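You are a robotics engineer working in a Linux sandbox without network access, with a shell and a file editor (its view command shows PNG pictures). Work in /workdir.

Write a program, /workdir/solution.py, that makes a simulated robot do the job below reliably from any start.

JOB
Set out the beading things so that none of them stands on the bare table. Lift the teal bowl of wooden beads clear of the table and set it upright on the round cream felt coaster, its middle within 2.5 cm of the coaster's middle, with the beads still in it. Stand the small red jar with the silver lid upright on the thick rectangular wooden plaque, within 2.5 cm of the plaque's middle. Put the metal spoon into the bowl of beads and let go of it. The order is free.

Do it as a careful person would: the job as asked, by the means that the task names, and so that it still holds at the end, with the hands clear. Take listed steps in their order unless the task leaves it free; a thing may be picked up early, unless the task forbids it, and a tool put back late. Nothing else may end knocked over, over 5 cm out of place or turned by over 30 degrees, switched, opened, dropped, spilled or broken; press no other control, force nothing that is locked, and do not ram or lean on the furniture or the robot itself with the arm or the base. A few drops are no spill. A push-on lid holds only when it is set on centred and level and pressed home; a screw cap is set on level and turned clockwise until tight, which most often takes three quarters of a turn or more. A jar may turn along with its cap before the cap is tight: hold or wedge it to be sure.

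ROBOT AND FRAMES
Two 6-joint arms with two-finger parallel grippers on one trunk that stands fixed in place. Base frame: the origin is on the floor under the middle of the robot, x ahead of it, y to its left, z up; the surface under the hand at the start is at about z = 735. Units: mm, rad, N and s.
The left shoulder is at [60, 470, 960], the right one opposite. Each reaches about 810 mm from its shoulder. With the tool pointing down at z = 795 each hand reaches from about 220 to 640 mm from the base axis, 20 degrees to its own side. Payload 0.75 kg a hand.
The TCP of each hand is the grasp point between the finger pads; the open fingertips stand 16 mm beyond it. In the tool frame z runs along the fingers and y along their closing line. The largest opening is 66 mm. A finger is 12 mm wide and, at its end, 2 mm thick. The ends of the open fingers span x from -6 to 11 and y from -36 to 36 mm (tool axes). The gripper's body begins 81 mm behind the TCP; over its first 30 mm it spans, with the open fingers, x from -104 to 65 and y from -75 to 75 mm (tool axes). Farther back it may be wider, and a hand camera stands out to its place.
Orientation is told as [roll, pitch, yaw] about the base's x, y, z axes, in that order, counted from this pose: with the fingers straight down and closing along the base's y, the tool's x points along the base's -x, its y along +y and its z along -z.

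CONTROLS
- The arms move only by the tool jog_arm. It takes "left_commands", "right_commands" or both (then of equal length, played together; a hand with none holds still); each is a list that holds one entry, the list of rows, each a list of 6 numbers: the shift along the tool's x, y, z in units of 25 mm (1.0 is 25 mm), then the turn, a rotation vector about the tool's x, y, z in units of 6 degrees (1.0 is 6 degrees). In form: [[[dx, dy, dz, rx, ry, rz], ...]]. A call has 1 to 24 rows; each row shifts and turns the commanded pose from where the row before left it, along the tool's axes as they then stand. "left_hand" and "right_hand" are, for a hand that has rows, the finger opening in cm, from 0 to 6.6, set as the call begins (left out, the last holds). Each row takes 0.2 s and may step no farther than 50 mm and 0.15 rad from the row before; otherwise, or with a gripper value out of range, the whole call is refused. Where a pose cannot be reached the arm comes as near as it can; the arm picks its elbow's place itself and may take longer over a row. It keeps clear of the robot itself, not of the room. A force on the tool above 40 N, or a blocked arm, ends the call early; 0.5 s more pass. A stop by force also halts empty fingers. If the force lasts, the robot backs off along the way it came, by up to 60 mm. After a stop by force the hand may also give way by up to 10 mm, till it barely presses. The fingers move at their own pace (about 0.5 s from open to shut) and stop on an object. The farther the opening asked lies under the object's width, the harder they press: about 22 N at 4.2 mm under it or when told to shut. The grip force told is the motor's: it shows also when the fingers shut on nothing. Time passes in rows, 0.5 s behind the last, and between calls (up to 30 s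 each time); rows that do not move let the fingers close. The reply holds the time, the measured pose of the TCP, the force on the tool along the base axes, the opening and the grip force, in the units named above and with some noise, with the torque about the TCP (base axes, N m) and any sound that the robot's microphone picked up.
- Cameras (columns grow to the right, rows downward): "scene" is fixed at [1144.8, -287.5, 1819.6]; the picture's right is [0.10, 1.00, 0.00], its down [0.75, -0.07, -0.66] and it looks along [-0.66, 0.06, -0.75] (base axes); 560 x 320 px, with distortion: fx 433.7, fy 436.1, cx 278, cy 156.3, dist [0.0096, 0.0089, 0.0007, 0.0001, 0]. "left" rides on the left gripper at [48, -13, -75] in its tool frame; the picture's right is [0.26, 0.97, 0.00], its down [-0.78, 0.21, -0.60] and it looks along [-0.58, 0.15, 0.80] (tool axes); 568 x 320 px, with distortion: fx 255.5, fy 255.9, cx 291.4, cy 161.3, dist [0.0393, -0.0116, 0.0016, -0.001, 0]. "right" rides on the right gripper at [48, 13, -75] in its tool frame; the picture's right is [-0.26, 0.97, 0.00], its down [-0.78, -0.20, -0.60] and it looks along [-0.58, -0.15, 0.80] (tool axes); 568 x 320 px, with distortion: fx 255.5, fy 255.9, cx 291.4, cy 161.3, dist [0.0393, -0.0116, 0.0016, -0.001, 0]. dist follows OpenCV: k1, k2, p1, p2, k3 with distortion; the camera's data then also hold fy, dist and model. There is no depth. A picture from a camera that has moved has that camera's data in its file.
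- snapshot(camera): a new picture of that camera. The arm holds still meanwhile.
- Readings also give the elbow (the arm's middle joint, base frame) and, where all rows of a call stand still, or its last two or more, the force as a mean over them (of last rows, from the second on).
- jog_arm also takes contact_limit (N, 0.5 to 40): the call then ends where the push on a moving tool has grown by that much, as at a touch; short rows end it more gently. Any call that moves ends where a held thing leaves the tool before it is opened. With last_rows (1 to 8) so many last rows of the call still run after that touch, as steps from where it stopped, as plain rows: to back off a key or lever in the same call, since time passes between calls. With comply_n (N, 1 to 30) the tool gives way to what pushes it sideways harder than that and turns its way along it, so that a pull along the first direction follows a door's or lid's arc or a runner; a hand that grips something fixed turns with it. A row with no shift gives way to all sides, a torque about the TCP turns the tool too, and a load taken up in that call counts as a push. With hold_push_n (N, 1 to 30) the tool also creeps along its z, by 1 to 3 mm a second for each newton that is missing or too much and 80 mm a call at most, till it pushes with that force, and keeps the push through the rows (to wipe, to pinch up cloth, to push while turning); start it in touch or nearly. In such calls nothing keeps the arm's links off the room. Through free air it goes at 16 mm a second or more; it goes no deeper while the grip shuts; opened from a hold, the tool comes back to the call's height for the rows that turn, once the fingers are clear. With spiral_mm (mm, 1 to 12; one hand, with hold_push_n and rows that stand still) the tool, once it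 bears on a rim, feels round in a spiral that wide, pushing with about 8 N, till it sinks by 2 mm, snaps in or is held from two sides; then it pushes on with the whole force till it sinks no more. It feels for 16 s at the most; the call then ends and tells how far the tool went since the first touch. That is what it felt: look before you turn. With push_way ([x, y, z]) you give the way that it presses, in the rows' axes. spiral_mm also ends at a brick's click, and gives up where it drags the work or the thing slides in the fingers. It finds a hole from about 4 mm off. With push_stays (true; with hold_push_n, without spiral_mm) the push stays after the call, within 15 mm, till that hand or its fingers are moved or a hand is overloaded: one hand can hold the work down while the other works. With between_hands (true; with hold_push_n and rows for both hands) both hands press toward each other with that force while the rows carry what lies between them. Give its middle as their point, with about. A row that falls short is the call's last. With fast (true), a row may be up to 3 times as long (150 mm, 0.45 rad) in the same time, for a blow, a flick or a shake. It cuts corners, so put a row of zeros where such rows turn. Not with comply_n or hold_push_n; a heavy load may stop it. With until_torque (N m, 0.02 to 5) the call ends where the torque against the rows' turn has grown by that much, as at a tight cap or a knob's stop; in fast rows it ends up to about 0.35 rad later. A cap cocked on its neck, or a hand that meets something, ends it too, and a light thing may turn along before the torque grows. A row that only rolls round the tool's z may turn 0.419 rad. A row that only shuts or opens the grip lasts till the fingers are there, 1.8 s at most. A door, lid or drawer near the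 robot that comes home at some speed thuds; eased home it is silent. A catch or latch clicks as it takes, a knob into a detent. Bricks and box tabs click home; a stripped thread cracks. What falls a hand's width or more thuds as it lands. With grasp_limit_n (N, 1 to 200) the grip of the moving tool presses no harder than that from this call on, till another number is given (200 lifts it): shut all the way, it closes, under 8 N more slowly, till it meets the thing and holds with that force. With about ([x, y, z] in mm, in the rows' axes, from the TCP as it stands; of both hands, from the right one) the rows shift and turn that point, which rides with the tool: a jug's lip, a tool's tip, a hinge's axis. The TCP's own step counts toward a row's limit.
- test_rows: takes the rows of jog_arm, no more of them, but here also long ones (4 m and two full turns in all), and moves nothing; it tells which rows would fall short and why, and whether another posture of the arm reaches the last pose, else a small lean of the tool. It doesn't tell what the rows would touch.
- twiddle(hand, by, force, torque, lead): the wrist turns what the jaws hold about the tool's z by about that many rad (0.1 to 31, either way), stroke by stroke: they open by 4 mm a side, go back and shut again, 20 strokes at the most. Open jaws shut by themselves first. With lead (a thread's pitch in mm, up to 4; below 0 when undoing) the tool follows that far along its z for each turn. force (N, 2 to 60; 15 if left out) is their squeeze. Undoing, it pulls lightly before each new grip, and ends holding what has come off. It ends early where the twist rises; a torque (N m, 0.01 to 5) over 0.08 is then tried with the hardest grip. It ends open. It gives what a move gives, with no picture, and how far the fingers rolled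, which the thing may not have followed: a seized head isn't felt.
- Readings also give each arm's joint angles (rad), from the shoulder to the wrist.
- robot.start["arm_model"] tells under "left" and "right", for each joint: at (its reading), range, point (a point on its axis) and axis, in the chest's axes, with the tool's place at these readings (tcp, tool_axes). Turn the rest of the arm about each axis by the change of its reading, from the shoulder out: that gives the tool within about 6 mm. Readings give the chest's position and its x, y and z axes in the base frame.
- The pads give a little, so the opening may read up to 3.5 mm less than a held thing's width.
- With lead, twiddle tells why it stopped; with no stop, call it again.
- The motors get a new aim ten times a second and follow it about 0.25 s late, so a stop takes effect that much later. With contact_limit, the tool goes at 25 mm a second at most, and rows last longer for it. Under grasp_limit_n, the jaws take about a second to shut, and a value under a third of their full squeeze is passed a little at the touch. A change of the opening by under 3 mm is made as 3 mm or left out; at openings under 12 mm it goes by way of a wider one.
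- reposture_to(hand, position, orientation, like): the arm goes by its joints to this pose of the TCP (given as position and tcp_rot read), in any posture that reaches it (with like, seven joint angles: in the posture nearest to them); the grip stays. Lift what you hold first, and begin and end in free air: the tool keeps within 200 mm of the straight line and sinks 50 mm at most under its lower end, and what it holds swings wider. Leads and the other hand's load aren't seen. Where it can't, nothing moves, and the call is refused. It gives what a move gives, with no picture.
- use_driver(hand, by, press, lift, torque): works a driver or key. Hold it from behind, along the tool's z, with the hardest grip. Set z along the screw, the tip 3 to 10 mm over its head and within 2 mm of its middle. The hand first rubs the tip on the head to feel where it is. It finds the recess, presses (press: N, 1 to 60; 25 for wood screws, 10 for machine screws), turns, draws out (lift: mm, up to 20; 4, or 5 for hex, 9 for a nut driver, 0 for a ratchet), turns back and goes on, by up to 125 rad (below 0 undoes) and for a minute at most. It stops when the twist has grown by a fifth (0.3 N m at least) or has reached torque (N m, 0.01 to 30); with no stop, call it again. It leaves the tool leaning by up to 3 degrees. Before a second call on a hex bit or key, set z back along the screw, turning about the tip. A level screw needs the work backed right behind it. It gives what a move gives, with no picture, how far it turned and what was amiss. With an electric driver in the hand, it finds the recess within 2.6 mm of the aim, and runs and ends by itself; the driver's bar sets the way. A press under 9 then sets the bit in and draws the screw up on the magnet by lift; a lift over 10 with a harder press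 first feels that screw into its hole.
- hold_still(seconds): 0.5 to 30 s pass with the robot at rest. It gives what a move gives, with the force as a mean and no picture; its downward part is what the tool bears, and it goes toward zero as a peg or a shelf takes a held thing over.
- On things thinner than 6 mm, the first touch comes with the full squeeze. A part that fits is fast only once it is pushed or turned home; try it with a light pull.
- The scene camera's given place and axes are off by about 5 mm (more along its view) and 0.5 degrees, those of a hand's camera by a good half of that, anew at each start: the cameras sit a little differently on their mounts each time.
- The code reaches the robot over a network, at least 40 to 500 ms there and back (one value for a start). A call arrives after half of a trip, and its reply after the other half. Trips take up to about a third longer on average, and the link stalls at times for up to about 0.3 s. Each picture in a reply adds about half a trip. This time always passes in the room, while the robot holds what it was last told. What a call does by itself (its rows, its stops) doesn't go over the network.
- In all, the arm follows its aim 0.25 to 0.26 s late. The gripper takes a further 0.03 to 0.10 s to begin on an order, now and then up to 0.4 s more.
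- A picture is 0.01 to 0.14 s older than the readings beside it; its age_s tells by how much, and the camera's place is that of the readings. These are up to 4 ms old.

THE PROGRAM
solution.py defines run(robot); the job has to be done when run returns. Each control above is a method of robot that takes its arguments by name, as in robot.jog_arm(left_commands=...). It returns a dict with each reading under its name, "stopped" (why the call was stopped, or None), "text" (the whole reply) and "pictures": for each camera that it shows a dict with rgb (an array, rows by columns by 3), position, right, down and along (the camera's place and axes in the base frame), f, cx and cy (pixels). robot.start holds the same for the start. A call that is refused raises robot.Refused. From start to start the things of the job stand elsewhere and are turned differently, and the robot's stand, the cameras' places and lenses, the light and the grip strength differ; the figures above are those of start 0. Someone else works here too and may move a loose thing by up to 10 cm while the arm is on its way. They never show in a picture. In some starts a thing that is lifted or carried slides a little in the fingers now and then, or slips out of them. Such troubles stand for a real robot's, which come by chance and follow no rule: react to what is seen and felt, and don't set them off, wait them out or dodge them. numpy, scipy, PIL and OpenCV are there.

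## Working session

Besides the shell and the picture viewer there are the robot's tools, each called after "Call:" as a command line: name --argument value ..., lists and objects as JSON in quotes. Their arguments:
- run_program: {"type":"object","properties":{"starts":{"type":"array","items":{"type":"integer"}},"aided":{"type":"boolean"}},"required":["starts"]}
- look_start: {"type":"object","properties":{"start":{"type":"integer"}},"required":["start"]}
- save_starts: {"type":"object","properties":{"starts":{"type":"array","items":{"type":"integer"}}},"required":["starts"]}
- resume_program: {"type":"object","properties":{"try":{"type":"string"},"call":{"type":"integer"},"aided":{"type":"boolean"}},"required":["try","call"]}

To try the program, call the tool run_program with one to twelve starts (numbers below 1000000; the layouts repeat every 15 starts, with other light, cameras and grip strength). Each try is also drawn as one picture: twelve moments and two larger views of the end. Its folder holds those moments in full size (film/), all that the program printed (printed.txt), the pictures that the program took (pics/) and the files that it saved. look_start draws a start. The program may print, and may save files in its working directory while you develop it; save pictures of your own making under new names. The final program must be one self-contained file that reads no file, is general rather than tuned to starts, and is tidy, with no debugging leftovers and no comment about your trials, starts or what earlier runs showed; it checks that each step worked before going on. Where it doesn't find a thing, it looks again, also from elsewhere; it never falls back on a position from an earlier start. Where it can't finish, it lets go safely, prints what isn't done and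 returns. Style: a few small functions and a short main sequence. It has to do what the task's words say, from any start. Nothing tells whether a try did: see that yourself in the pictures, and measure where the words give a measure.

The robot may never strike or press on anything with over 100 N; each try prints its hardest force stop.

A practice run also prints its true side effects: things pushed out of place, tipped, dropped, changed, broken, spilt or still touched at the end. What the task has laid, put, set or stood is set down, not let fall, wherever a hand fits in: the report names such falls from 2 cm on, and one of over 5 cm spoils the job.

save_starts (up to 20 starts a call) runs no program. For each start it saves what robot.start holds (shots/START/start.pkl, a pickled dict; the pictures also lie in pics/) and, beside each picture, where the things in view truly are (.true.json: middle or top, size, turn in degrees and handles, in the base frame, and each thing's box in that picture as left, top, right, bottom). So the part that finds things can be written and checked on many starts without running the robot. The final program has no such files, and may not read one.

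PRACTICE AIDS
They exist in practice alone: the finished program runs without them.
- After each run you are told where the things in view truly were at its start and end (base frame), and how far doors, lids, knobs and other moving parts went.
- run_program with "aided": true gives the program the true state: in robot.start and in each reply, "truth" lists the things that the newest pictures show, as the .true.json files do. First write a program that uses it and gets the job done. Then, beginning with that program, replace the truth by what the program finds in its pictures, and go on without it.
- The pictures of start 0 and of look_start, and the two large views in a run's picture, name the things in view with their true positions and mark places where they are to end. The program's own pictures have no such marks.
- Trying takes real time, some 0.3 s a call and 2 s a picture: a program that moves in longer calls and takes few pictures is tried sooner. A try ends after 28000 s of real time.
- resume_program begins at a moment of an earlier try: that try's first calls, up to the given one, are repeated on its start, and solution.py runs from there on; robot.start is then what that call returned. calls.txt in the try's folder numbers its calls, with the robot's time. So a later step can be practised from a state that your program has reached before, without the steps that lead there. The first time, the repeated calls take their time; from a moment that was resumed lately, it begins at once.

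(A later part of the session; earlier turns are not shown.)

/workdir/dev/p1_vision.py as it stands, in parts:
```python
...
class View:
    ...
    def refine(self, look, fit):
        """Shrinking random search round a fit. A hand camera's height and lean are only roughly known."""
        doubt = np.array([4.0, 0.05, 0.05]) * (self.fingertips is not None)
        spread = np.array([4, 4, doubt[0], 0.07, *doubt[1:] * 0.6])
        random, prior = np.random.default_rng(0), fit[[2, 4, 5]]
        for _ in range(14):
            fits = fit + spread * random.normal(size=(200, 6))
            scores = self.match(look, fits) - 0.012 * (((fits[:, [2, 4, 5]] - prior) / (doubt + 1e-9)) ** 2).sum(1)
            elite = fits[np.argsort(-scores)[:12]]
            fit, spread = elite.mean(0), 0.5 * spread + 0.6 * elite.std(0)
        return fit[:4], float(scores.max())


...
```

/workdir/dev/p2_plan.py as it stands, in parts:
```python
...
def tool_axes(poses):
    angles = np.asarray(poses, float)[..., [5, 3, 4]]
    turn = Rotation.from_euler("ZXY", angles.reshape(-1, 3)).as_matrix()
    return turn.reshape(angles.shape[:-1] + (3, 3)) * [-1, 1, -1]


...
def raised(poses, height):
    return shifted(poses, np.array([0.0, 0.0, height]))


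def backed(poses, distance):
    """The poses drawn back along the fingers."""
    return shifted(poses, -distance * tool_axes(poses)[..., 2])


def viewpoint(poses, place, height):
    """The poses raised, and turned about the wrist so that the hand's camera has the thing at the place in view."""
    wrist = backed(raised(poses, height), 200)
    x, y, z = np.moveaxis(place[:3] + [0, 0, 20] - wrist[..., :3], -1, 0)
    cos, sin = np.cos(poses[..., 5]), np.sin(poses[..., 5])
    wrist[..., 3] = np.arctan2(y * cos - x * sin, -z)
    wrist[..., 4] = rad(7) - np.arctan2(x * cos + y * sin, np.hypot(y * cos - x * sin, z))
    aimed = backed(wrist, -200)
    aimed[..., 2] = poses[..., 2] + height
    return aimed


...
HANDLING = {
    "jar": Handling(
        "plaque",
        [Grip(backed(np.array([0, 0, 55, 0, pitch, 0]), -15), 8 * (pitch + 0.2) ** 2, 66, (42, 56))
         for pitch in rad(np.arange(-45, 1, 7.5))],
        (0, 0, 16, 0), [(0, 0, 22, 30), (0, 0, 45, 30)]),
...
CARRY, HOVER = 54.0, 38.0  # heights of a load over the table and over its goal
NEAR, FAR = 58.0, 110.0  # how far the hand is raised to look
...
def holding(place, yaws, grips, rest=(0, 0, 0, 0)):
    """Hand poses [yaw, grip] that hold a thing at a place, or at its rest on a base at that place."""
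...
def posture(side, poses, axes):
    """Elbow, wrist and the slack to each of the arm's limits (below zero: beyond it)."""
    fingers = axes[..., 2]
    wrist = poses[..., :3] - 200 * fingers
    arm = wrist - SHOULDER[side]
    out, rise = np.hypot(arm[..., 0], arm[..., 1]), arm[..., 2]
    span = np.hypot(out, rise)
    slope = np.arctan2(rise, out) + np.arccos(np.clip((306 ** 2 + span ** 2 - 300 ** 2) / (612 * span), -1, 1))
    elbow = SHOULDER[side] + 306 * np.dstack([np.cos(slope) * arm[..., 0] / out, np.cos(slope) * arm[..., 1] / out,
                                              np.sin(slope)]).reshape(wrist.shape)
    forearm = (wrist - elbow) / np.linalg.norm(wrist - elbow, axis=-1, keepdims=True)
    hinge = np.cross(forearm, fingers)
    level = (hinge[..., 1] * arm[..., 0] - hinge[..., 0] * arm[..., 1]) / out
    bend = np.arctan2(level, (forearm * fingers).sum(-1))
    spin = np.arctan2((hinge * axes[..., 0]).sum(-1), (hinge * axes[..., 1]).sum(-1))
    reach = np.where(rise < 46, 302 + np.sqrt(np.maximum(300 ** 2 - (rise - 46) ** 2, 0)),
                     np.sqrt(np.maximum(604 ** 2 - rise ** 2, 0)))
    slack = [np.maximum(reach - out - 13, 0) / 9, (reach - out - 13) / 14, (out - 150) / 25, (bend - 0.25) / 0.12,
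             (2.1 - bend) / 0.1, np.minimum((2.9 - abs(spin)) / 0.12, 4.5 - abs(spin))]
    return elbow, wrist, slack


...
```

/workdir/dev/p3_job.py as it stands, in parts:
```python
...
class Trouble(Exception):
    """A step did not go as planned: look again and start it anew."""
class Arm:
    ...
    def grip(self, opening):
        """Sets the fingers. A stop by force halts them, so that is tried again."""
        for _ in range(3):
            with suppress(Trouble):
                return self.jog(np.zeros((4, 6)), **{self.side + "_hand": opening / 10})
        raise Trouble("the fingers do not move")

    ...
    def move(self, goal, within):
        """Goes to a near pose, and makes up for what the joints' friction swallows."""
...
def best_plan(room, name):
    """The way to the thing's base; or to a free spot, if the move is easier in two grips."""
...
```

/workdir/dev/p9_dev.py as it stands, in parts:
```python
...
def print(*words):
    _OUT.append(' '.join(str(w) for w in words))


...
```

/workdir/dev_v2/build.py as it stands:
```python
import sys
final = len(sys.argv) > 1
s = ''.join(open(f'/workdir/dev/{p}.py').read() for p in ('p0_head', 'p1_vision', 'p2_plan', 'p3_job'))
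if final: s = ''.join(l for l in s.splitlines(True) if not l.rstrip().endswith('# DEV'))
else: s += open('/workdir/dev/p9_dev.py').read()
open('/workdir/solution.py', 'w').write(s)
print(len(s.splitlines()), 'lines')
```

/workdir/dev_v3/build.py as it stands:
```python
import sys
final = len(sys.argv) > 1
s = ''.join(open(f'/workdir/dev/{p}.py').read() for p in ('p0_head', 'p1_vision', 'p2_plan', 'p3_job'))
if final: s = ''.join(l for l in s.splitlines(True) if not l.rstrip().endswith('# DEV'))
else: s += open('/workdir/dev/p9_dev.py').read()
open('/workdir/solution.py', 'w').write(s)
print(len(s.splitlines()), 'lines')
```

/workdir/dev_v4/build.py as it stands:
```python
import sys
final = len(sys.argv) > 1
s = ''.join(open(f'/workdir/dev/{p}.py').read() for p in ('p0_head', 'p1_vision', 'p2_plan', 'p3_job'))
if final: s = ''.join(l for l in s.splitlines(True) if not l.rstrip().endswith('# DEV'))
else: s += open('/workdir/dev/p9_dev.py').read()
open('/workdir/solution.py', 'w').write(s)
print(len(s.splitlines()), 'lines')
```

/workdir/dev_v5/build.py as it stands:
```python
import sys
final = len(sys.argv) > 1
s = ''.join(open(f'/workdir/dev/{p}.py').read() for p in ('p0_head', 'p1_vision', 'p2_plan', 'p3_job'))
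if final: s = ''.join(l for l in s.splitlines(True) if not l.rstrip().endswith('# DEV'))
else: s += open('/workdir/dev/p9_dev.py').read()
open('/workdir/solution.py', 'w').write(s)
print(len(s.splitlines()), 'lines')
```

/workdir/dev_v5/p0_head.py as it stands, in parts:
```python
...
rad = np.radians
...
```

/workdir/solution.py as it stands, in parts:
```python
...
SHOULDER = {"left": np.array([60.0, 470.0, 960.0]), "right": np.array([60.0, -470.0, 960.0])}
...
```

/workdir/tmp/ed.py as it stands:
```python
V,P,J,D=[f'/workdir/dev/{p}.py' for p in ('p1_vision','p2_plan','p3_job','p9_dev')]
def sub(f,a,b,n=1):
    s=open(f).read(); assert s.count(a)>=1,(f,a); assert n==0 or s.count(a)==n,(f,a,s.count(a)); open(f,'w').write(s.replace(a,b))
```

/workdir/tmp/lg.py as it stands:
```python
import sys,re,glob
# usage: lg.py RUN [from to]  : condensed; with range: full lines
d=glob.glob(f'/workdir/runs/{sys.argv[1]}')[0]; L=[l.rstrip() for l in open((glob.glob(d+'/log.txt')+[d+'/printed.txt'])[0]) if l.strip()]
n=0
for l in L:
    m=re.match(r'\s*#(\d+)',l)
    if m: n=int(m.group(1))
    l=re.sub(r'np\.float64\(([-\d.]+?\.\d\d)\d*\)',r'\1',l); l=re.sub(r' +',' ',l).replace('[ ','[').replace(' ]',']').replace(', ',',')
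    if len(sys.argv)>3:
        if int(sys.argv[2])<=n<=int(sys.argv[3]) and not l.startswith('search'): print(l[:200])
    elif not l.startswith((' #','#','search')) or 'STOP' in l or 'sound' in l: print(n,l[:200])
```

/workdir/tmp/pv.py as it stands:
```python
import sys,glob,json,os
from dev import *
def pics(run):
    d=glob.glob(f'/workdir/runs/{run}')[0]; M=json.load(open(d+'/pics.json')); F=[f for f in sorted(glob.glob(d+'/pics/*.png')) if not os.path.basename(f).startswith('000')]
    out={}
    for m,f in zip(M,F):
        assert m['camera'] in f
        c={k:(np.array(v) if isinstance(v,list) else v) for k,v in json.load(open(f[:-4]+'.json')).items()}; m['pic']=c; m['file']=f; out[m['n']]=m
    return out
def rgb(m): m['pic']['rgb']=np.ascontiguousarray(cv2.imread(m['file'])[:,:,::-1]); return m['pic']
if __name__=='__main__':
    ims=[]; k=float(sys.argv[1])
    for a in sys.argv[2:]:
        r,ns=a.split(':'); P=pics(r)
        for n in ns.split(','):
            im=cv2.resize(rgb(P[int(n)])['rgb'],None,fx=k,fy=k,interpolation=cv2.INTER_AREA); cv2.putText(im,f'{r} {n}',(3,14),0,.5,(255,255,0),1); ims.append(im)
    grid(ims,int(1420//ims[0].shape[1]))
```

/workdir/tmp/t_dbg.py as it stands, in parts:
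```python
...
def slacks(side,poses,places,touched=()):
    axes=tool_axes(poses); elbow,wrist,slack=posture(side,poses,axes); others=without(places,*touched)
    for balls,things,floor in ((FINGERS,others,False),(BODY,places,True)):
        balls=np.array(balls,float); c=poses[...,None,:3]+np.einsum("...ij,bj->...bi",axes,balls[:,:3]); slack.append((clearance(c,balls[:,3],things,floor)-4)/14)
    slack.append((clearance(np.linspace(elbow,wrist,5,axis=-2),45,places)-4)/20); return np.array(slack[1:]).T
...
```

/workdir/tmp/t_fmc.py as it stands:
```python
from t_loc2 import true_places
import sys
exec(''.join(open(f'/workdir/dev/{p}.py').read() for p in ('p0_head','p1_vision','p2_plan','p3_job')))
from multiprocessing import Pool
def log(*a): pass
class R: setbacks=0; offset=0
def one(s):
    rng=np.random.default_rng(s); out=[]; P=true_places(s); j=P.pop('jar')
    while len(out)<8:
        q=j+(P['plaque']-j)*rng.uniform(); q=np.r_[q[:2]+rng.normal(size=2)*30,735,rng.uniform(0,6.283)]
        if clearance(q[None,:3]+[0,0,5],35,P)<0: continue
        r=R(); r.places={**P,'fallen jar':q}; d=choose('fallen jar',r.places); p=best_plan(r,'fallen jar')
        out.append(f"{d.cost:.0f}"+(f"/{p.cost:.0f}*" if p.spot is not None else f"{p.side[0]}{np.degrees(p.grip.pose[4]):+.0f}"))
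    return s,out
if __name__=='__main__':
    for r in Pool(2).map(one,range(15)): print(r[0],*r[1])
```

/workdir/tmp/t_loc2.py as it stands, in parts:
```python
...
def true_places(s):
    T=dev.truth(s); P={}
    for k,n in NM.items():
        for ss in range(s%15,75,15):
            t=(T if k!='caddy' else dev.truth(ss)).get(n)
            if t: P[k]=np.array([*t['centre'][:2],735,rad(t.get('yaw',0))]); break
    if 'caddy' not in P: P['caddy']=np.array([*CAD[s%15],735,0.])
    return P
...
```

```bash
cd /workdir; python tmp/lg.py 026_start104 8 11 | cut -c1-170;  python tmp/lg.py 026_start104 26 28 | cut -c1-170; python tmp/sm.py 026 | cut -c1-200 | tail -6; cd tmp; python pv.py 0.83 026_start104:11,28,45
```

```text
#8 snap scene {'bowl': (264,133,763,0),'coaster': (342,-192,741,0),'jar': (439,-239,761,89),'plaque': (587,-164,743,0),'spoon': (593,-9,742,0)}
plan Fjar right 1310.8 [-4. 0. 25.] [0. 22.5 180. 68.79 150.] None off [5.2 -0.13 0. 0.]
 #9 r t93.5 n16 [460.4,-329.2,980.5] [-5 -25 -3] F [-9.5,-6.2,-2.7] w 65.9 0.1
 #10 r t97.4 n16 [543.2,-139.1,847.3] [-1 -41 -29] F [-12.7,-15.6,2.4] w 65.9 0.0
#11 snap right
sight plaque [605. -161.54 735. -2.08] 0.78 err [18. 2.5] z 0.0 tyaw -116.0
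Trying again: the plaque is not where it should be
#26 snap scene {'bowl': (264,133,763,0),'coaster': (342,-192,741,0),'jar': (439,-239,761,89),'plaque': (587,-164,743,0),'spoon': (593,-9,742,0)}
plan Fjar right 9.2 [-4. 0. 25.] [0. 22.5 180. 68.95 255.] None off [5.2 -0.13 0. 0.]
 #27 r t154.4 n16 [579.8,-217.0,844.8] [0 -40 75] F [-15.7,-4.3,3.8] w 65.9 0.0
#28 snap right
sight plaque [581.02 -162.63 735. 1.06] 0.66 err [-6. 1.4] z 0.0 tyaw -116.0
Trying again: the plaque is not where it should be
  Fjar/r16 pl:0.74[-1,1] <<49 Trying again: the plaque is not where it should be>> 
  Fjar/r16 pl:0.73[0,2] <<53 Trying again: the plaque is not where it should be>> 
  Fjar/r16 pl:0.73[-4,4] <<57 Trying again: the plaque is not where it should be>> 
  Fjar/r13 pl:0.66[17,44] <<62 Trying again: the plaque is not where it should be>> 
  Fjar/r4* Fj:0.85[7,3] Fj:0.91[1,3] grasp-1 <<92 Trying again: stopped in row 5 (right hand): the held thing left the tool; the commanded pose is now the measu>> 
  Fjar/r3* Fj:0.88[3,3] Fj:0.9[0,3] grasp+1 <<132 Trying again: the fallen jar is not in the fingers>> <<140 Not done: jar,bowl,spoon>>Traceback (most recent call last):
  File "/workdir/tmp/pv.py", line 14, in <module>
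    r,ns=a.split(':'); P=pics(r)
                         ~~~~^^^
  File "/workdir/tmp/pv.py", line 7, in pics
    assert m['camera'] in f
           ^^^^^^^^^^^^^^^^
AssertionError
```

View /workdir/tmp/m.png

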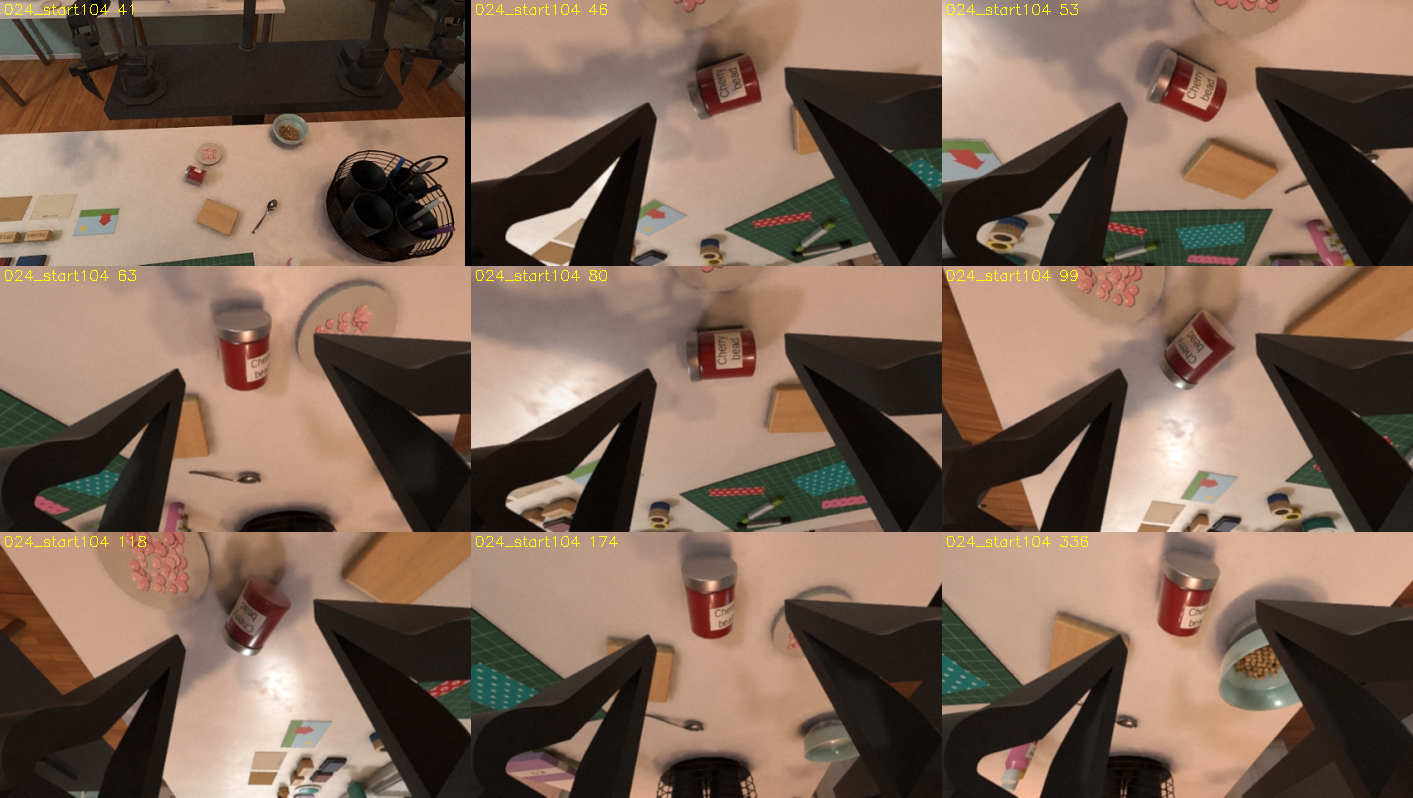

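```bash
cd /workdir/tmp; ls ../runs/026_start104/pics/*.png | head -8 | xargs -n1 basename | tr '\n' ' '; sed -i 's/    out={}$/    out={}; F=F[-len(M):]/' pv.py; python pv.py 0.83 026_start104:11,28,45; cd ..; python tmp/lg.py 026_start104 86 93 | cut -c1-170; python tmp/lg.py 026_start104 124 133 | cut -c1-170
```

```text
052_scene.png 053_scene.png 054_scene.png 057_right.png 059_right.png 062_scene.png 066_right.png 070_scene.png  #86 r t285.1 n1 [437.7,-239.5,773.4] [0 -23 64] F [3.8,0.9,4.9] w 65.9 0.0
 #87 r t286.0 n1 [436.8,-240.1,769.4] [0 -23 64] F [-1.6,-2.6,5.7] w 65.9 0.1
 #88 r t286.9 n1 [436.6,-239.9,766.5] [0 -23 64] F [-3.7,-2.3,6.5] w 65.9 0.1
 #89 r t287.8 n1 [436.1,-240.9,762.7] [0 -22 64] F [-11.6,-5.2,5.1] w 65.9 0.0
 #90 r t288.7 n1 [436.3,-240.4,758.9] [0 -22 64] F [-7.5,-3.7,5.9] w 65.9 0.0
lower [19. 16.4 13.4 9.4 6.5 2.7 -1.1] [4.9 5.7 6.5 5.1 5.9] 5.1 20
grasp Fjar [437.87 -239.75 760. 0. -0.39 1.12] [-1.57 -0.65 -1.1 0. 0.01 0.01]
 #91 r t290.4 n4 [437.1,-239.7,759.4] [0 -22 64] F [-9.5,-4.0,5.8] w 47.2 32.8 HELD jar [-2. -2. 0.] tilt 89
 #92 r t293.3 n5 [433.6,-242.9,802.9] [1 -21 64] F [-1.3,-0.8,-1.2] w 0.0 23.6 HELD jar [15. -0. 40.] tilt 89 STOP stopped in row 5 (right hand): the held thing left the 
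Trying again: stopped in row 5 (right hand): the held thing left the tool; the commanded pose is now the measured one
 #93 r t294.4 n1 [430.9,-244.3,802.0] [1 -20 64] F [-3.5,-0.6,-5.8] w 0.0 23.7 HELD jar [11. -3. 41.] tilt 89
 #124 r t333.0 n1 [433.4,-242.2,773.6] [0 -15 64] F [-0.4,-0.9,5.0] w 65.9 0.0
 #125 r t333.9 n1 [433.5,-241.5,771.5] [0 -15 64] F [2.6,1.5,5.9] w 65.9 0.0
 #126 r t334.8 n1 [433.5,-241.4,767.6] [0 -15 64] F [2.8,0.7,5.3] w 65.9 0.2
 #127 r t335.7 n1 [432.1,-242.3,764.2] [0 -15 64] F [-0.4,-0.5,4.9] w 65.9 0.1
 #128 r t336.6 n1 [431.3,-242.7,761.1] [0 -15 64] F [-2.3,-1.5,5.5] w 65.9 0.0
lower [18.5 15. 13.6 11.5 7.6 4.2 1.1] [5. 5.9 5.3 4.9 5.5] 5.2 20
grasp Fjar [432.38 -242.43 760. 0. -0.26 1.12] [-1.08 -0.27 1.1 0. 0. 0.]
 #129 r t338.3 n4 [431.6,-242.2,761.0] [0 -15 64] F [-2.3,0.4,5.7] w 47.5 33.2 HELD jar [-1. -1. 1.] tilt 89
 #130 r t339.9 n5 [424.8,-246.6,796.7] [1 -13 64] F [-1.2,-0.5,-10.2] w 47.5 33.0 HELD jar [-1. -2. 2.] tilt 88
 #131 r t341.1 n2 [430.9,-242.1,814.4] [1 -15 64] F [1.1,0.4,-9.2] w 48.2 1.3
 #132 r t342.1 n1 [431.7,-241.6,816.2] [0 -15 64] F [-2.0,-0.2,-0.2] w 0.0 25.1 HELD jar [24. 33. 52.] tilt 89 STOP stopped in row 1 (right hand): the held thing left the
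Trying again: the fallen jar is not in the fingers
 #133 r t343.1 n1 [428.7,-243.0,815.6] [1 -14 64] F [-2.0,0.1,-6.1] w 0.0 24.8 HELD jar [21. 31. 52.] tilt 89
```

View /workdir/tmp/m.png

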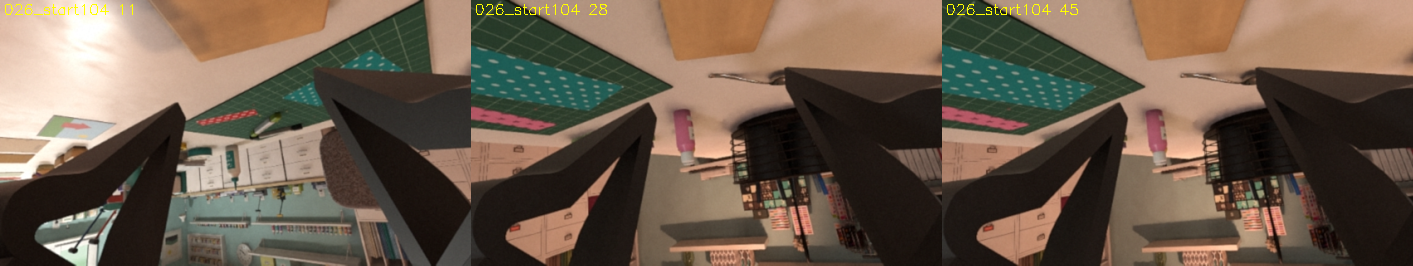

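```bash
cd /workdir/tmp; cat > t_tab.py <<'E'
from t_loc2 import true_places
exec(''.join(open(f'/workdir/dev/{p}.py').read() for p in ('p0_head','p1_vision','p2_plan','p3_job')))
from multiprocessing import Pool
def log(*a): pass
class R: setbacks=0; offset=0
def one(s):
    r=R(); r.places=P=true_places(s); out=[]
    for n in ('jar','bowl','spoon'):
        p=best_plan(r,n); out.append(f"{p.side[0]}{p.cost:.0f}"+('' if p.spot is None else '*' if p.grip.held else 'D'))
        if n!='spoon': P[n]=P[HANDLING[n].base]+[0,0,HANDLING[n].rest[2],0]
    return f"{s}:"+','.join(out)
if __name__=='__main__': print(*Pool(2).map(one,range(15)))
E
python t_tab.py; python - <<'E'
from ed import *
sub(P,'''    aimed = backed(wrist, -200)
    aimed[..., 2] = poses[..., 2] + height
    return aimed
''','''    return backed(wrist, (wrist - raised(poses, height))[..., 2:3] / tool_axes(wrist)[..., 2:, 2])
''')
sub(J,"range(14)","range(20)")
E
python t_tab.py; python t_fmc.py | head -8; cd ..; python dev/build.py
```

```text
0:r1,r1,r2 1:r1,r0,r4 2:r1,r0,r8 3:r6,r0,l5* 4:r1,r0,l12* 5:r2,r0,r13* 6:r4,l1,l8 7:r1,l1,r12* 8:r1,r0,l8 9:r1,l2,l7* 10:r2,r0,l6* 11:r1,l1,l13 12:r2,r0,r4 13:r3,l1,l3 14:r2,r1,l6D
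0:r1,r1,r2 1:r1,r0,r4 2:r1,r0,r8 3:r6,r0,l5* 4:r1,r0,l13* 5:r2,r0,r13* 6:r4,l1,l8 7:r1,l1,r12* 8:r1,r0,l8 9:r1,l2,l7* 10:r2,r0,l6* 11:r1,l1,l13 12:r2,r0,r4 13:r3,l1,l4 14:r2,r1,l6D
0 3r+38 3r+38 3r-45 1227r+30 3r+30 3r+38 5r+30 1086/3*
1 2r+38 3r+30 2r-45 2r+38 3r-38 3r-38 3r-45 2r+38
2 1085r+15 1085r+15 4r+30 4r-38 4r+30 1086r+15 1086r+15 1086r+15
3 1048r+38 3143/2* 1138r+45 5r+45 4r+45 8r+45 4821/4* 3563r-30
4 3r+38 2066/2* 3r+38 3r+30 2074/2* 5r+38 3r+38 3r-45
5 2005/5* 2001r+7 1072/3* 2r+38 3449/3* 3547/3* 7r-38 3r+38
6 4536/9* 4r-45 4331/3* 4r-45 4r-45 17/3* 4r-45 2045/3*
7 3r+38 5r+38 1338/2* 1143r-38 2066r-22 10r+22 3r+38 1117/2*
983 lines
```

Call:
resume_program --try "024_start104" --call 40 --aided true

```text
start 104: the program ran to its end; ended at 603 s after 438 calls; force stops 0; side effects: none; picture: runs/027_start104/film.png
truly, at the start (base frame, mm): wood bead bowl middle [264.0, 133.0, 763.0], turned -111.0 degrees; wool coaster middle [342.0, -192.0, 741.0], turned 86.0 degrees; bead jar middle [377.0, -299.0, 768.0], turned 57.0 degrees; wooden plaque middle [585.0, -165.0, 743.0], turned -115.0 degrees; bead spoon middle [593.0, -9.0, 742.0], turned 139.0 degrees; black caddy cup middle [537.0, 297.0, 827.0], turned -90.0 degrees; felt pen middle [535.0, 382.0, 860.0], turned -90.0 degrees; black caddy cup middle [643.0, 268.0, 827.0], turned -90.0 degrees; felt pen middle [587.0, 372.0, 860.0], turned -91.0 degrees; turning tool caddy basket middle [604.0, 335.0, 804.0], turned to -0.0 degrees (shut 0.0, open 360.0); felt pen middle [545.0, 434.0, 860.0], turned -91.0 degrees; black caddy cup middle [566.0, 403.0, 827.0], turned -90.0 degrees; felt pen middle [641.0, 353.0, 860.0], turned -90.0 degrees; felt pen middle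 [596.0, 424.0, 860.0], turned -90.0 degrees; felt pen middle [693.0, 344.0, 860.0], turned -91.0 degrees; felt pen middle [651.0, 405.0, 860.0], turned -91.0 degrees
truly, at the end (base frame, mm): wood bead bowl middle [344.0, -194.0, 775.0], turned -95.0 degrees; wool coaster middle [342.0, -191.0, 741.0], turned 87.0 degrees; bead jar middle [596.0, -166.0, 784.0], turned -111.0 degrees; wooden plaque middle [587.0, -164.0, 743.0], turned -116.0 degrees; bead spoon middle [326.0, -217.0, 791.0], turned 54.0 degrees; felt pen middle [545.0, 434.0, 860.0], turned -91.0 degrees; felt pen middle [535.0, 382.0, 860.0], turned -90.0 degrees; felt pen middle [596.0, 424.0, 860.0], turned -90.0 degrees; felt pen middle [587.0, 372.0, 860.0], turned -91.0 degrees; black caddy cup middle [566.0, 403.0, 827.0], turned -90.0 degrees; black caddy cup middle [537.0, 297.0, 827.0], turned -90.0 degrees; felt pen middle [651.0, 405.0, 860.0], turned -91.0 degrees; felt pen middle [641.0, 353.0, 860.0], turned -90.0 degrees; turning tool caddy basket middle [604.0, 335.0, 804.0], turned to -0.0 degrees (shut 0.0, open 360.0); chipboard picture postcard middle [580.0, -560.0, 736.0], turned -90.0 degrees; black caddy cup middle [672.0, 374.0, 827.0], turned -90.0 degrees
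truly, parts that move: turning tool caddy basket turns from 0 (shut) to 360 (open) degrees: -0 at the start, -0 to -0 on the way, -0 at the end
```

```bash
cd /workdir; python tmp/sm.py 027 | cut -c1-220; python tmp/lg.py 027_start104 1 70 | grep -v " n1 " | cut -c1-170 | head -40
```

```text
027_start104 calls 437 Fmax 31 jar 9 bowl 4 spoon 30 
  jar/r1 pl:1.12[1,-2] ja:none <<6 Trying again: the jar is not where it should be>> 
  Fjar/r6 pl:1.1[-2,-1] <<10 Trying again: the base is farther off than it seemed>> 
  Fjar/r2* Fj:0.98[6,0] Fj:0.92[1,1] grasp-1 <<68 Trying again: the fallen jar is not in the fingers>> 
  jar/r2 pl:1.13[6,0] ja:0.77[6,0] <<88 MOVED jar [444.0,-237.0,768.0] [409.0,-305.0,768.0] -166.0 -163.0>> ja:none <<91 Trying again: the jar is not where it should be>> 
  jar/r2 pl:1.13[5,1] ja:0.78[5,0] ja:0.92[4,0] grasp-1 put+38 ja:0.78[6,3] 
  bowl/r1 co:0.9[1,-7] bo:1.02[3,5] bo:1.03[-1,5] grasp+2 put+8 bo:1.0[-2,-3] 
  spoon/l8* sp:1.37[8,-6] sp:1.3[3,0] grasp+7 
  spoon/l9* sp:1.36[3,-6] sp:1.28[6,-4] grasp+6 put+8 
  spoon/r2 bo:0.99[2,2] sp:1.43[2,-3] sp:1.38[0,5] grasp+1 put-4 ha:0.73
#1 snap scene {'bowl': (264,133,763,0),'coaster': (342,-192,741,0),'plaque': (587,-164,743,0),'spoon': (593,-9,742,0),'jar': (439,-239,761,89)}
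#2 snap scene {'bowl': (264,133,763,0),'coaster': (342,-192,741,0),'plaque': (587,-164,743,0),'spoon': (593,-9,742,0),'jar': (439,-239,761,89)}
plan jar right 1.4 [5.74 0. 41.14] [0. -22.5 0. 30. 30.] None off [0. 0. 0. 0.]
 #3 r t76.3 n16 [542.8,-191.4,851.6] [0 -7 30] F [-17.3,-10.4,-0.2] w 65.9 0.0
#4 snap right
sight plaque [588.31 -165.95 735. -2.07] 1.12 err [1.3 -2.] z 0.0 tyaw -116.0
 #5 r t80.8 n16 [396.4,-264.9,894.8] [0 -5 30] F [12.9,6.8,-2.3] w 65.9 0.1
#6 snap right
sight jar None 0.0
Trying again: the jar is not where it should be
 #7 r t85.4 n16 [330.4,-449.6,1071.8] [1 -26 20] F [9.6,0.7,4.7] w 65.9 0.1
#8 snap scene {'bowl': (264,133,763,0),'coaster': (342,-192,741,0),'plaque': (587,-164,743,0),'spoon': (593,-9,742,0),'jar': (439,-239,761,89)}
plan Fjar right 6.4 [-4. 0. 25.] [0. 22.5 180. 68.79 255.] None off [1.31 -1.95 0. 0.]
 #9 r t92.2 n16 [555.0,-281.7,848.4] [0 -41 75] F [-13.4,-1.8,2.6] w 65.9 0.1
#10 snap right
sight plaque [584.77 -165.05 735. -2.06] 1.1 err [-2.2 -1.1] z 0.0 tyaw -116.0
Trying again: the base is farther off than it seemed
 #11 r t96.7 n16 [334.6,-446.5,1067.5] [1 -25 21] F [10.1,0.5,4.3] w 65.9 0.0
#12 snap scene {'bowl': (264,133,763,0),'coaster': (342,-192,741,0),'plaque': (587,-164,743,0),'spoon': (593,-9,742,0),'jar': (439,-239,761,89)}
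plan Fjar right 2.3 [-4. 0. 25.] [0. 7.5 0. 68.98 30.] [500. -300. 735. 0.] off [-0.46 -1.5 0. 0.]
 #13 r t104.0 n16 [434.8,-259.1,870.9] [0 11 68] F [-12.8,-8.0,-0.4] w 65.9 0.1
#14 snap right
sight Fjar [444.96 -238.67 735. 1.11] 0.98 err [6. 0.3] z 11.0 tyaw 157.0
 #15 r t106.2 n5 [438.3,-254.8,820.6] [0 12 64] F [-3.2,-2.2,4.0] w 65.9 0.1
#16 snap right
sight Fjar [440.36 -237.93 735. 1.12] 0.92 err [1.4 1.1] z 11.0 tyaw 157.0
 #17 r t108.1 n4 [438.3,-254.9,820.0] [0 12 64] F [-2.7,-2.4,3.4] w 65.9 0.0
 #18 r t109.2 n2 [438.4,-242.8,811.3] [0 8 64] F [9.1,4.6,0.5] w 65.9 0.0
lower [15.9 11.8 9.5 7.5 5.4 2.2 -0.9] [4.9 4.9 5.3 3.5 5.1] 4.7 26
grasp Fjar [438.61 -241.53 760. 0. 0.13 1.12] [1.09 0.13 -0.9 -0. -0. 0.]
 #46 r t135.7 n4 [439.9,-241.9,758.7] [0 7 64] F [-5.4,-4.4,5.1] w 46.8 33.0 HELD jar [-3. 0. -2.] tilt 89
 #47 r t137.3 n5 [431.7,-246.3,792.9] [1 10 64] F [-0.3,-0.7,-9.1] w 46.8 33.1 HELD jar [-3. 0. -2.] tilt 87
 #48 r t138.4 n2 [438.7,-242.1,812.4] [0 8 64] F [-1.8,-0.5,-8.6] w 49.0 0.5
lower [38.1 37.2 37.2 36.8 36.7 36.5 35.8] [16.8 20. 21.9 24.4 24.1] 13.6 20
 #68 r t157.6 n4 [441.6,-240.9,796.2] [-1 7 64] F [-6.3,-3.2,0.1] w 65.9 0.0
Trying again: the fallen jar is not in the fingers
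```

```bash
cd /workdir/tmp; cat > t_dbg2.py <<'E'
exec(open('t_dbg.py').read().split('for r in')[0])
P=true_places(14); P.pop('jar')
g=np.array([-4,0,25,0,rad(22.5),np.pi])
for pl in ([588.3,-166],[584.8,-165]):
    place=np.r_[pl,735,0]; p=holding(place,rad(255),g,HANDLING['fallen jar'].rest)[0,0]; print(p[:3],np.degrees(p[3:]))
    print(slacks('right',np.array([p,raised(p,HOVER),raised(p,NEAR),viewpoint(p,place,NEAR)]),P,('plaque',)))
print('reach inner bend- bend+ spin fingers body forearm')
E
python t_dbg2.py; grep -n "search plaque" ../runs/027_start104/log.txt | head -3
```

```text
[ 588.3 -166.   788. ] [  0.  -67.5  75. ]
3:search plaque [ 592.61 -162.28  735.      1.13] 1.22  err [5.6 1.7] z 0.0 tyaw -116.0
8:search plaque [ 592.59 -162.26  735.      1.12] 1.21  err [5.6 1.7] z 0.0 tyaw -116.0
23:search plaque [ 593.56 -164.26  735.      1.13] 1.22  err [ 6.6 -0.3] z 0.0 tyaw -116.0Traceback (most recent call last):
  File "/workdir/tmp/t_dbg2.py", line 6, in <module>
    print(slacks('right',np.array([p,raised(p,HOVER),raised(p,NEAR),viewpoint(p,place,NEAR)]),P,('plaque',)))
          ~~~~~~^^^^^^^^^^^^^^^^^^^^^^^^^^^^^^^^^^^^^^^^^^^^^^^^^^^^^^^^^^^^^^^^^^^^^^^^^^^^^^^^^^^^^^^^^^^^
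  File "<string>", line 6, in slacks
NameError: name 'FINGERS' is not defined. Did you mean: 'FINGER'?
```

```bash
cd /workdir/tmp; sed -i 's/((FINGERS,others/(([(x,w*(y+33),z,r) for x,y,z,r in FINGER for w in (-1,1)],others/' t_dbg.py; python t_dbg2.py
```

```text
[ 588.3 -166.   788. ] [  0.  -67.5  75. ]
[[ 4.1 13.9 -2.8 21.8  2.2  5.9  0.7  5.6]
 [ 5.3 13.9 -2.3 21.3  2.3  7.4  2.9  7. ]
 [ 5.8 13.9 -2.  20.9  2.3  8.4  4.2  7.8]
 [ 8.6 12.7  3.2 14.6  2.8 12.2  8.3 12.7]]
[ 584.8 -165.   788. ] [  0.  -67.5  75. ]
[[ 4.3 13.7 -2.9 22.   2.2  5.9  0.7  5.6]
 [ 5.5 13.7 -2.4 21.4  2.3  7.4  2.9  7. ]
 [ 6.  13.7 -2.1 21.   2.3  8.4  4.2  7.8]
 [ 8.9 12.6  3.1 14.7  2.7 12.   8.3 12.7]]
reach inner bend- bend+ spin fingers body forearm
```

```bash
cd /workdir; grep -c "dstack(\[np.cos(slope)" dev_v*/p2_plan.py runs/01[0-4]_start*/solution.py | awk -F: '{print $1":"$2}' | sed 's/_start[0-9]*//' | sort -u | tr '\n' ' '; cd tmp; python - <<'E'
from ed import *
sub(P,'''    elbow = SHOULDER[side] + 306 * np.dstack([np.cos(slope) * arm[..., 0] / out, np.cos(slope) * arm[..., 1] / out,
                                              np.sin(slope)]).reshape(wrist.shape)
''','''    elbow = SHOULDER[side] + 306 * np.stack([np.cos(slope) * arm[..., 0] / out, np.cos(slope) * arm[..., 1] / out,
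                                             np.sin(slope)], -1)
''')
E
python t_tab.py; python t_fmc.py
```

```text
dev_v1/p2_plan.py:1 dev_v2/p2_plan.py:1 dev_v3/p2_plan.py:1 dev_v4/p2_plan.py:1 dev_v5/p2_plan.py:1 runs/010/solution.py:1 runs/011/solution.py:1 runs/012/solution.py:1 runs/013/solution.py:1 runs/014/solution.py:1 0:r1,r1,r2 1:r1,r0,r3 2:r1,r0,r6 3:r7,r0,l5* 4:r1,r0,l12* 5:r2,r0,r14* 6:r4,l1,l7 7:r1,l1,r13* 8:r1,r0,l8 9:r2,l2,l6* 10:r2,r0,l5* 11:r1,l1,l14 12:r2,r0,r3 13:r4,l1,l3 14:r2,r1,l5D
0 3r+38 3r-45 3r-45 8r+30 4r-38 3r+38 7r+30 2095r+15
1 3r+30 3r+30 4r+38 2r+38 3r+30 3r+30 3r-45 2r+38
2 1087r+15 1085r+15 3r+30 3r+30 3r+30 1087r+15 1086r+15 1086r+15
3 6r+45 2373/3* 13r-38 6r-45 6r-45 7r+45 6027/4* 3405/3*
4 2r+38 8r+22 2r+38 5r+30 10r+22 3r+38 2r+38 3r-45
5 3912/3* 5r+22 8r+30 2r+38 2877/3* 2878/3* 7r+38 3r+30
6 6113/9* 4r-45 5900/3* 4r-45 4r-45 1127/3* 4r-45 3623/3*
7 3r+38 4r+30 1093r+15 6r+30 1093r+15 9r+22 3r-38 1092/2*
8 3r-45 3r+38 3r+38 4r+30 2r+38 2r+38 1971/2* 2r-45
9 1937r+22 11r+22 2072r-22 3r+38 3r+38 6r+30 11r+22 3r+38
10 3r-45 4r-45 1104r+22 1033/2* 4r-45 1107/2* 5r+38 3r-45
11 10r+22 1087r+15 2r+38 1050r+22 3r+30 2r+38 3r+30 6r+22
12 2010/3* 2r+38 5r+30 4r+30 1963/3* 2r+38 3r+30 2r+38
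13 1669r+30 1451r+30 5r-45 6r+38 5024r+7 4r-45 6r-45 3753/3*
14 10r+22 3r+38 4r+30 3r+38 4r+38 4r+38 4r+38 3r+38
```

```bash
cd /workdir/tmp; cat >> ../dev/p9_dev.py <<'E'


_TIP = True
_deliver = deliver


def deliver(room, arm, plan):
    global _TIP
    if _TIP and plan.name == 'jar':
        _TIP = False
        random = np.random.default_rng(int(room.places['jar'][0] * 1000))
        here, there = arm.pose, room.places['plaque']
        arm.move(raised(here, 40), 6)
        spot = here[:2] + (there[:2] - here[:2]) * random.uniform(0, 0.4)
        arm.move(np.r_[spot, here[2] + 40, 0, here[4] + rad(60), here[5] + random.uniform(-2, 2)], 6)
        arm.move(raised(arm.pose, -35), 6)
        arm.grip(66)
        raise Trouble('TEST: jar laid down')
    _deliver(room, arm, plan)
E
cd ..; python dev/build.py
```

```text
1002 lines
```

Call:
run_program --starts '[0,3,5,7,8]' --aided true

```text
start 0: the program ran to its end; ended at 411 s after 278 calls; force stops 0; side effects: none; picture: runs/028_start0/film.png
truly, at the start (base frame, mm): wood bead bowl middle [299.0, -23.0, 763.0], turned 97.0 degrees; wool coaster middle [448.0, -294.0, 741.0], turned 2.0 degrees; bead jar middle [460.0, -418.0, 768.0], turned 44.0 degrees; wooden plaque middle [547.0, -147.0, 743.0], turned -171.0 degrees; bead spoon middle [424.0, -110.0, 742.0], turned -96.0 degrees; black caddy cup middle [537.0, 197.0, 827.0], turned -90.0 degrees; felt pen middle [535.0, 282.0, 860.0], turned -90.0 degrees; felt pen middle [587.0, 273.0, 860.0], turned -90.0 degrees; black caddy cup middle [643.0, 168.0, 827.0], turned -90.0 degrees; turning tool caddy basket middle [604.0, 236.0, 804.0], turned to -0.0 degrees (shut 0.0, open 360.0); felt pen middle [544.0, 334.0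, 860.0], turned -90.0 degrees; felt pen middle [641.0, 253.0, 860.0], turned -90.0 degrees; black caddy cup middle [565.0, 303.0, 827.0], turned -90.0 degrees; felt pen middle [596.0, 324.0, 860.0], turned -90.0 degrees; felt pen middle [693.0, 244.0, 860.0], turned -90.0 degrees; felt pen middle [651.0, 305.0, 860.0], turned -90.0 degrees
truly, at the end (base frame, mm): wood bead bowl middle [413.0, -356.0, 775.0], turned 137.0 degrees; wool coaster middle [411.0, -345.0, 741.0], turned 1.0 degrees; bead jar middle [554.0, -142.0, 784.0], turned 77.0 degrees; wooden plaque middle [547.0, -147.0, 743.0], turned -171.0 degrees; bead spoon middle [391.0, -359.0, 791.0], turned 14.0 degrees; felt pen middle [544.0, 334.0, 860.0], turned -90.0 degrees; felt pen middle [535.0, 282.0, 860.0], turned -90.0 degrees; felt pen middle [596.0, 324.0, 860.0], turned -90.0 degrees; black caddy cup middle [565.0, 303.0, 827.0], turned -90.0 degrees; felt pen middle [587.0, 273.0, 860.0], turned -90.0 degrees; felt pen middle [651.0, 305.0, 860.0], turned -90.0 degrees; black caddy cup middle [537.0, 197.0, 827.0], turned -90.0 degrees; felt pen middle [641.0, 253.0, 860.0], turned -90.0 degrees; turning tool caddy basket middle [604.0, 236.0, 804.0], turned to -0.0 degrees (shut 0.0, open 360.0)
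truly, parts that move: turning tool caddy basket turns from 0 (shut) to 360 (open) degrees: -0 at the start, -0 to -0 on the way, -0 at the end

start 3: the program ran to its end; ended at 865 s after 592 calls; force stops 0; side effects: none; picture: runs/028_start3/film.png
truly, at the start (base frame, mm): wood bead bowl middle [340.0, 50.0, 763.0], turned -146.0 degrees; wool coaster middle [312.0, -185.0, 741.0], turned -180.0 degrees; bead jar middle [419.0, -302.0, 768.0], turned 38.0 degrees; wooden plaque middle [583.0, -27.0, 743.0], turned 16.0 degrees; bead spoon middle [530.0, 110.0, 742.0], turned 148.0 degrees; black caddy cup middle [587.0, 297.0, 827.0], turned -90.0 degrees; felt pen middle [585.0, 382.0, 860.0], turned -90.0 degrees; black caddy cup middle [693.0, 268.0, 827.0], turned -90.0 degrees; turning tool caddy basket middle [654.0, 335.0, 804.0], turned to -0.0 degrees (shut 0.0, open 360.0)
truly, at the end (base frame, mm): wood bead bowl middle [314.0, -186.0, 775.0], turned -96.0 degrees; wool coaster middle [312.0, -185.0, 741.0], turned -180.0 degrees; bead jar middle [589.0, -25.0, 784.0], turned 1.0 degrees; wooden plaque middle [583.0, -27.0, 743.0], turned 16.0 degrees; bead spoon middle [304.0, -200.0, 791.0], turned 45.0 degrees; felt pen middle [585.0, 382.0, 860.0], turned -90.0 degrees; felt pen middle [595.0, 434.0, 860.0], turned -91.0 degrees; black caddy cup middle [616.0, 403.0, 827.0], turned -90.0 degrees; black caddy cup middle [587.0, 297.0, 827.0], turned -90.0 degrees; turning tool caddy basket middle [654.0, 335.0, 804.0], turned to -0.0 degrees (shut 0.0, open 360.0)
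truly, parts that move: turning tool caddy basket turns from 0 (shut) to 360 (open) degrees: -0 at the start, -0 to -0 on the way, -0 at the end

start 5: the program ran to its end; ended at 1155 s after 859 calls; force stops 0; side effects: none; picture: runs/028_start5/film.png
truly, at the start (base frame, mm): wood bead bowl middle [285.0, -38.0, 763.0], turned 135.0 degrees; wool coaster middle [395.0, -351.0, 741.0], turned 103.0 degrees; bead jar middle [278.0, -415.0, 768.0], turned 141.0 degrees; wooden plaque middle [537.0, -281.0, 743.0], turned 17.0 degrees; bead spoon middle [527.0, 30.0, 742.0], turned -85.0 degrees; black caddy cup middle [537.0, 197.0, 827.0], turned -90.0 degrees; felt pen middle [535.0, 282.0, 860.0], turned -90.0 degrees; black caddy cup middle [643.0, 168.0, 827.0], turned -90.0 degrees; felt pen middle [587.0, 272.0, 860.0], turned -91.0 degrees; turning tool caddy basket middle [604.0, 235.0, 804.0], turned to -0.0 degrees (shut 0.0, open 360.0); felt pen middle [544.0, 334.0, 860.0], turned -91.0 degrees; felt pen middle [641.0, 253.0, 860.0], turned -90.0 degrees; black caddy cup middle [566.0, 303.0, 827.0], turned -90.0 degrees; felt pen middle [596.0, 324.0, 860.0], turned -90.0 degrees; felt pen middle [693.0, 244.0, 860.0], turned -91.0 degrees; felt pen middle [651.0, 305.0, 860.0], turned -91.0 degrees
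truly, at the end (base frame, mm): wood bead bowl middle [397.0, -351.0, 775.0], turned 122.0 degrees; wool coaster middle [400.0, -350.0, 741.0], turned 100.0 degrees; bead jar middle [542.0, -280.0, 784.0], turned -44.0 degrees; wooden plaque middle [537.0, -281.0, 743.0], turned 17.0 degrees; bead spoon middle [362.0, -189.0, 742.0], turned 94.0 degrees; felt pen middle [544.0, 334.0, 860.0], turned -91.0 degrees; felt pen middle [535.0, 282.0, 860.0], turned -90.0 degrees; felt pen middle [596.0, 324.0, 860.0], turned -90.0 degrees; black caddy cup middle [566.0, 303.0, 827.0], turned -90.0 degrees; felt pen middle [587.0, 272.0, 860.0], turned -91.0 degrees; felt pen middle [651.0, 305.0, 860.0], turned -91.0 degrees; black caddy cup middle [537.0, 197.0, 827.0], turned -90.0 degrees; felt pen middle [641.0, 253.0, 860.0], turned -90.0 degrees; turning tool caddy basket middle [604.0, 235.0, 804.0], turned to -0.0 degrees (shut 0.0, open 360.0)
truly, parts that move: turning tool caddy basket turns from 0 (shut) to 360 (open) degrees: -0 at the start, -0 to -0 on the way, -0 at the end

start 7: the program ran to its end; ended at 600 s after 430 calls; force stops 0; side effects: none; picture: runs/028_start7/film.png
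truly, at the start (base frame, mm): wood bead bowl middle [389.0, 100.0, 763.0], turned -157.0 degrees; wool coaster middle [371.0, -93.0, 741.0], turned 80.0 degrees; bead jar middle [384.0, -213.0, 768.0], turned -56.0 degrees; wooden plaque middle [604.0, -260.0, 743.0], turned -117.0 degrees; bead spoon middle [639.0, -87.0, 742.0], turned -151.0 degrees; black caddy cup middle [637.0, 297.0, 827.0], turned -90.0 degrees; felt pen middle [635.0, 382.0, 860.0], turned -90.0 degrees
truly, at the end (base frame, mm): wood bead bowl middle [376.0, -88.0, 775.0], turned 124.0 degrees; wool coaster middle [371.0, -94.0, 741.0], turned 80.0 degrees; bead jar middle [604.0, -251.0, 784.0], turned 146.0 degrees; wooden plaque middle [604.0, -260.0, 743.0], turned -117.0 degrees; bead spoon middle [351.0, -81.0, 792.0], turned -19.0 degrees; felt pen middle [635.0, 382.0, 860.0], turned -90.0 degrees; felt pen middle [645.0, 434.0, 860.0], turned -91.0 degrees; felt pen middle [687.0, 372.0, 860.0], turned -91.0 degrees; black caddy cup middle [666.0, 403.0, 827.0], turned -90.0 degrees; felt pen middle [696.0, 424.0, 860.0], turned -90.0 degrees; black caddy cup middle [637.0, 297.0, 827.0], turned -90.0 degrees
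truly, parts that move: turning tool caddy basket turns from 0 (shut) to 360 (open) degrees: -0 at the start, -0 to -0 on the way, -0 at the end

start 8: the program ran to its end; ended at 557 s after 444 calls; force stops 0; side effects: none; picture: runs/028_start8/film.png
truly, at the start (base frame, mm): wood bead bowl middle [360.0, 30.0, 763.0], turned 81.0 degrees; wool coaster middle [312.0, -117.0, 741.0], turned 96.0 degrees; bead jar middle [396.0, -288.0, 768.0], turned -141.0 degrees; wooden plaque middle [538.0, -143.0, 743.0], turned 122.0 degrees; bead spoon middle [523.0, 67.0, 742.0], turned 156.0 degrees; black caddy cup middle [587.0, 247.0, 827.0], turned -90.0 degrees; black caddy cup middle [693.0, 218.0, 827.0], turned -90.0 degrees; turning tool caddy basket middle [654.0, 285.0, 804.0], turned to -0.0 degrees (shut 0.0, open 360.0)
truly, at the end (base frame, mm): wood bead bowl middle [306.0, -121.0, 775.0], turned 120.0 degrees; wool coaster middle [312.0, -117.0, 741.0], turned 96.0 degrees; bead jar middle [532.0, -141.0, 784.0], turned -71.0 degrees; wooden plaque middle [538.0, -143.0, 743.0], turned 122.0 degrees; bead spoon middle [314.0, -142.0, 791.0], turned 79.0 degrees; black caddy cup middle [587.0, 247.0, 827.0], turned -90.0 degrees; turning tool caddy basket middle [654.0, 285.0, 804.0], turned to -0.0 degrees (shut 0.0, open 360.0)
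truly, parts that move: turning tool caddy basket turns from 0 (shut) to 360 (open) degrees: -0 at the start, -0 to -0 on the way, -0 at the end
```

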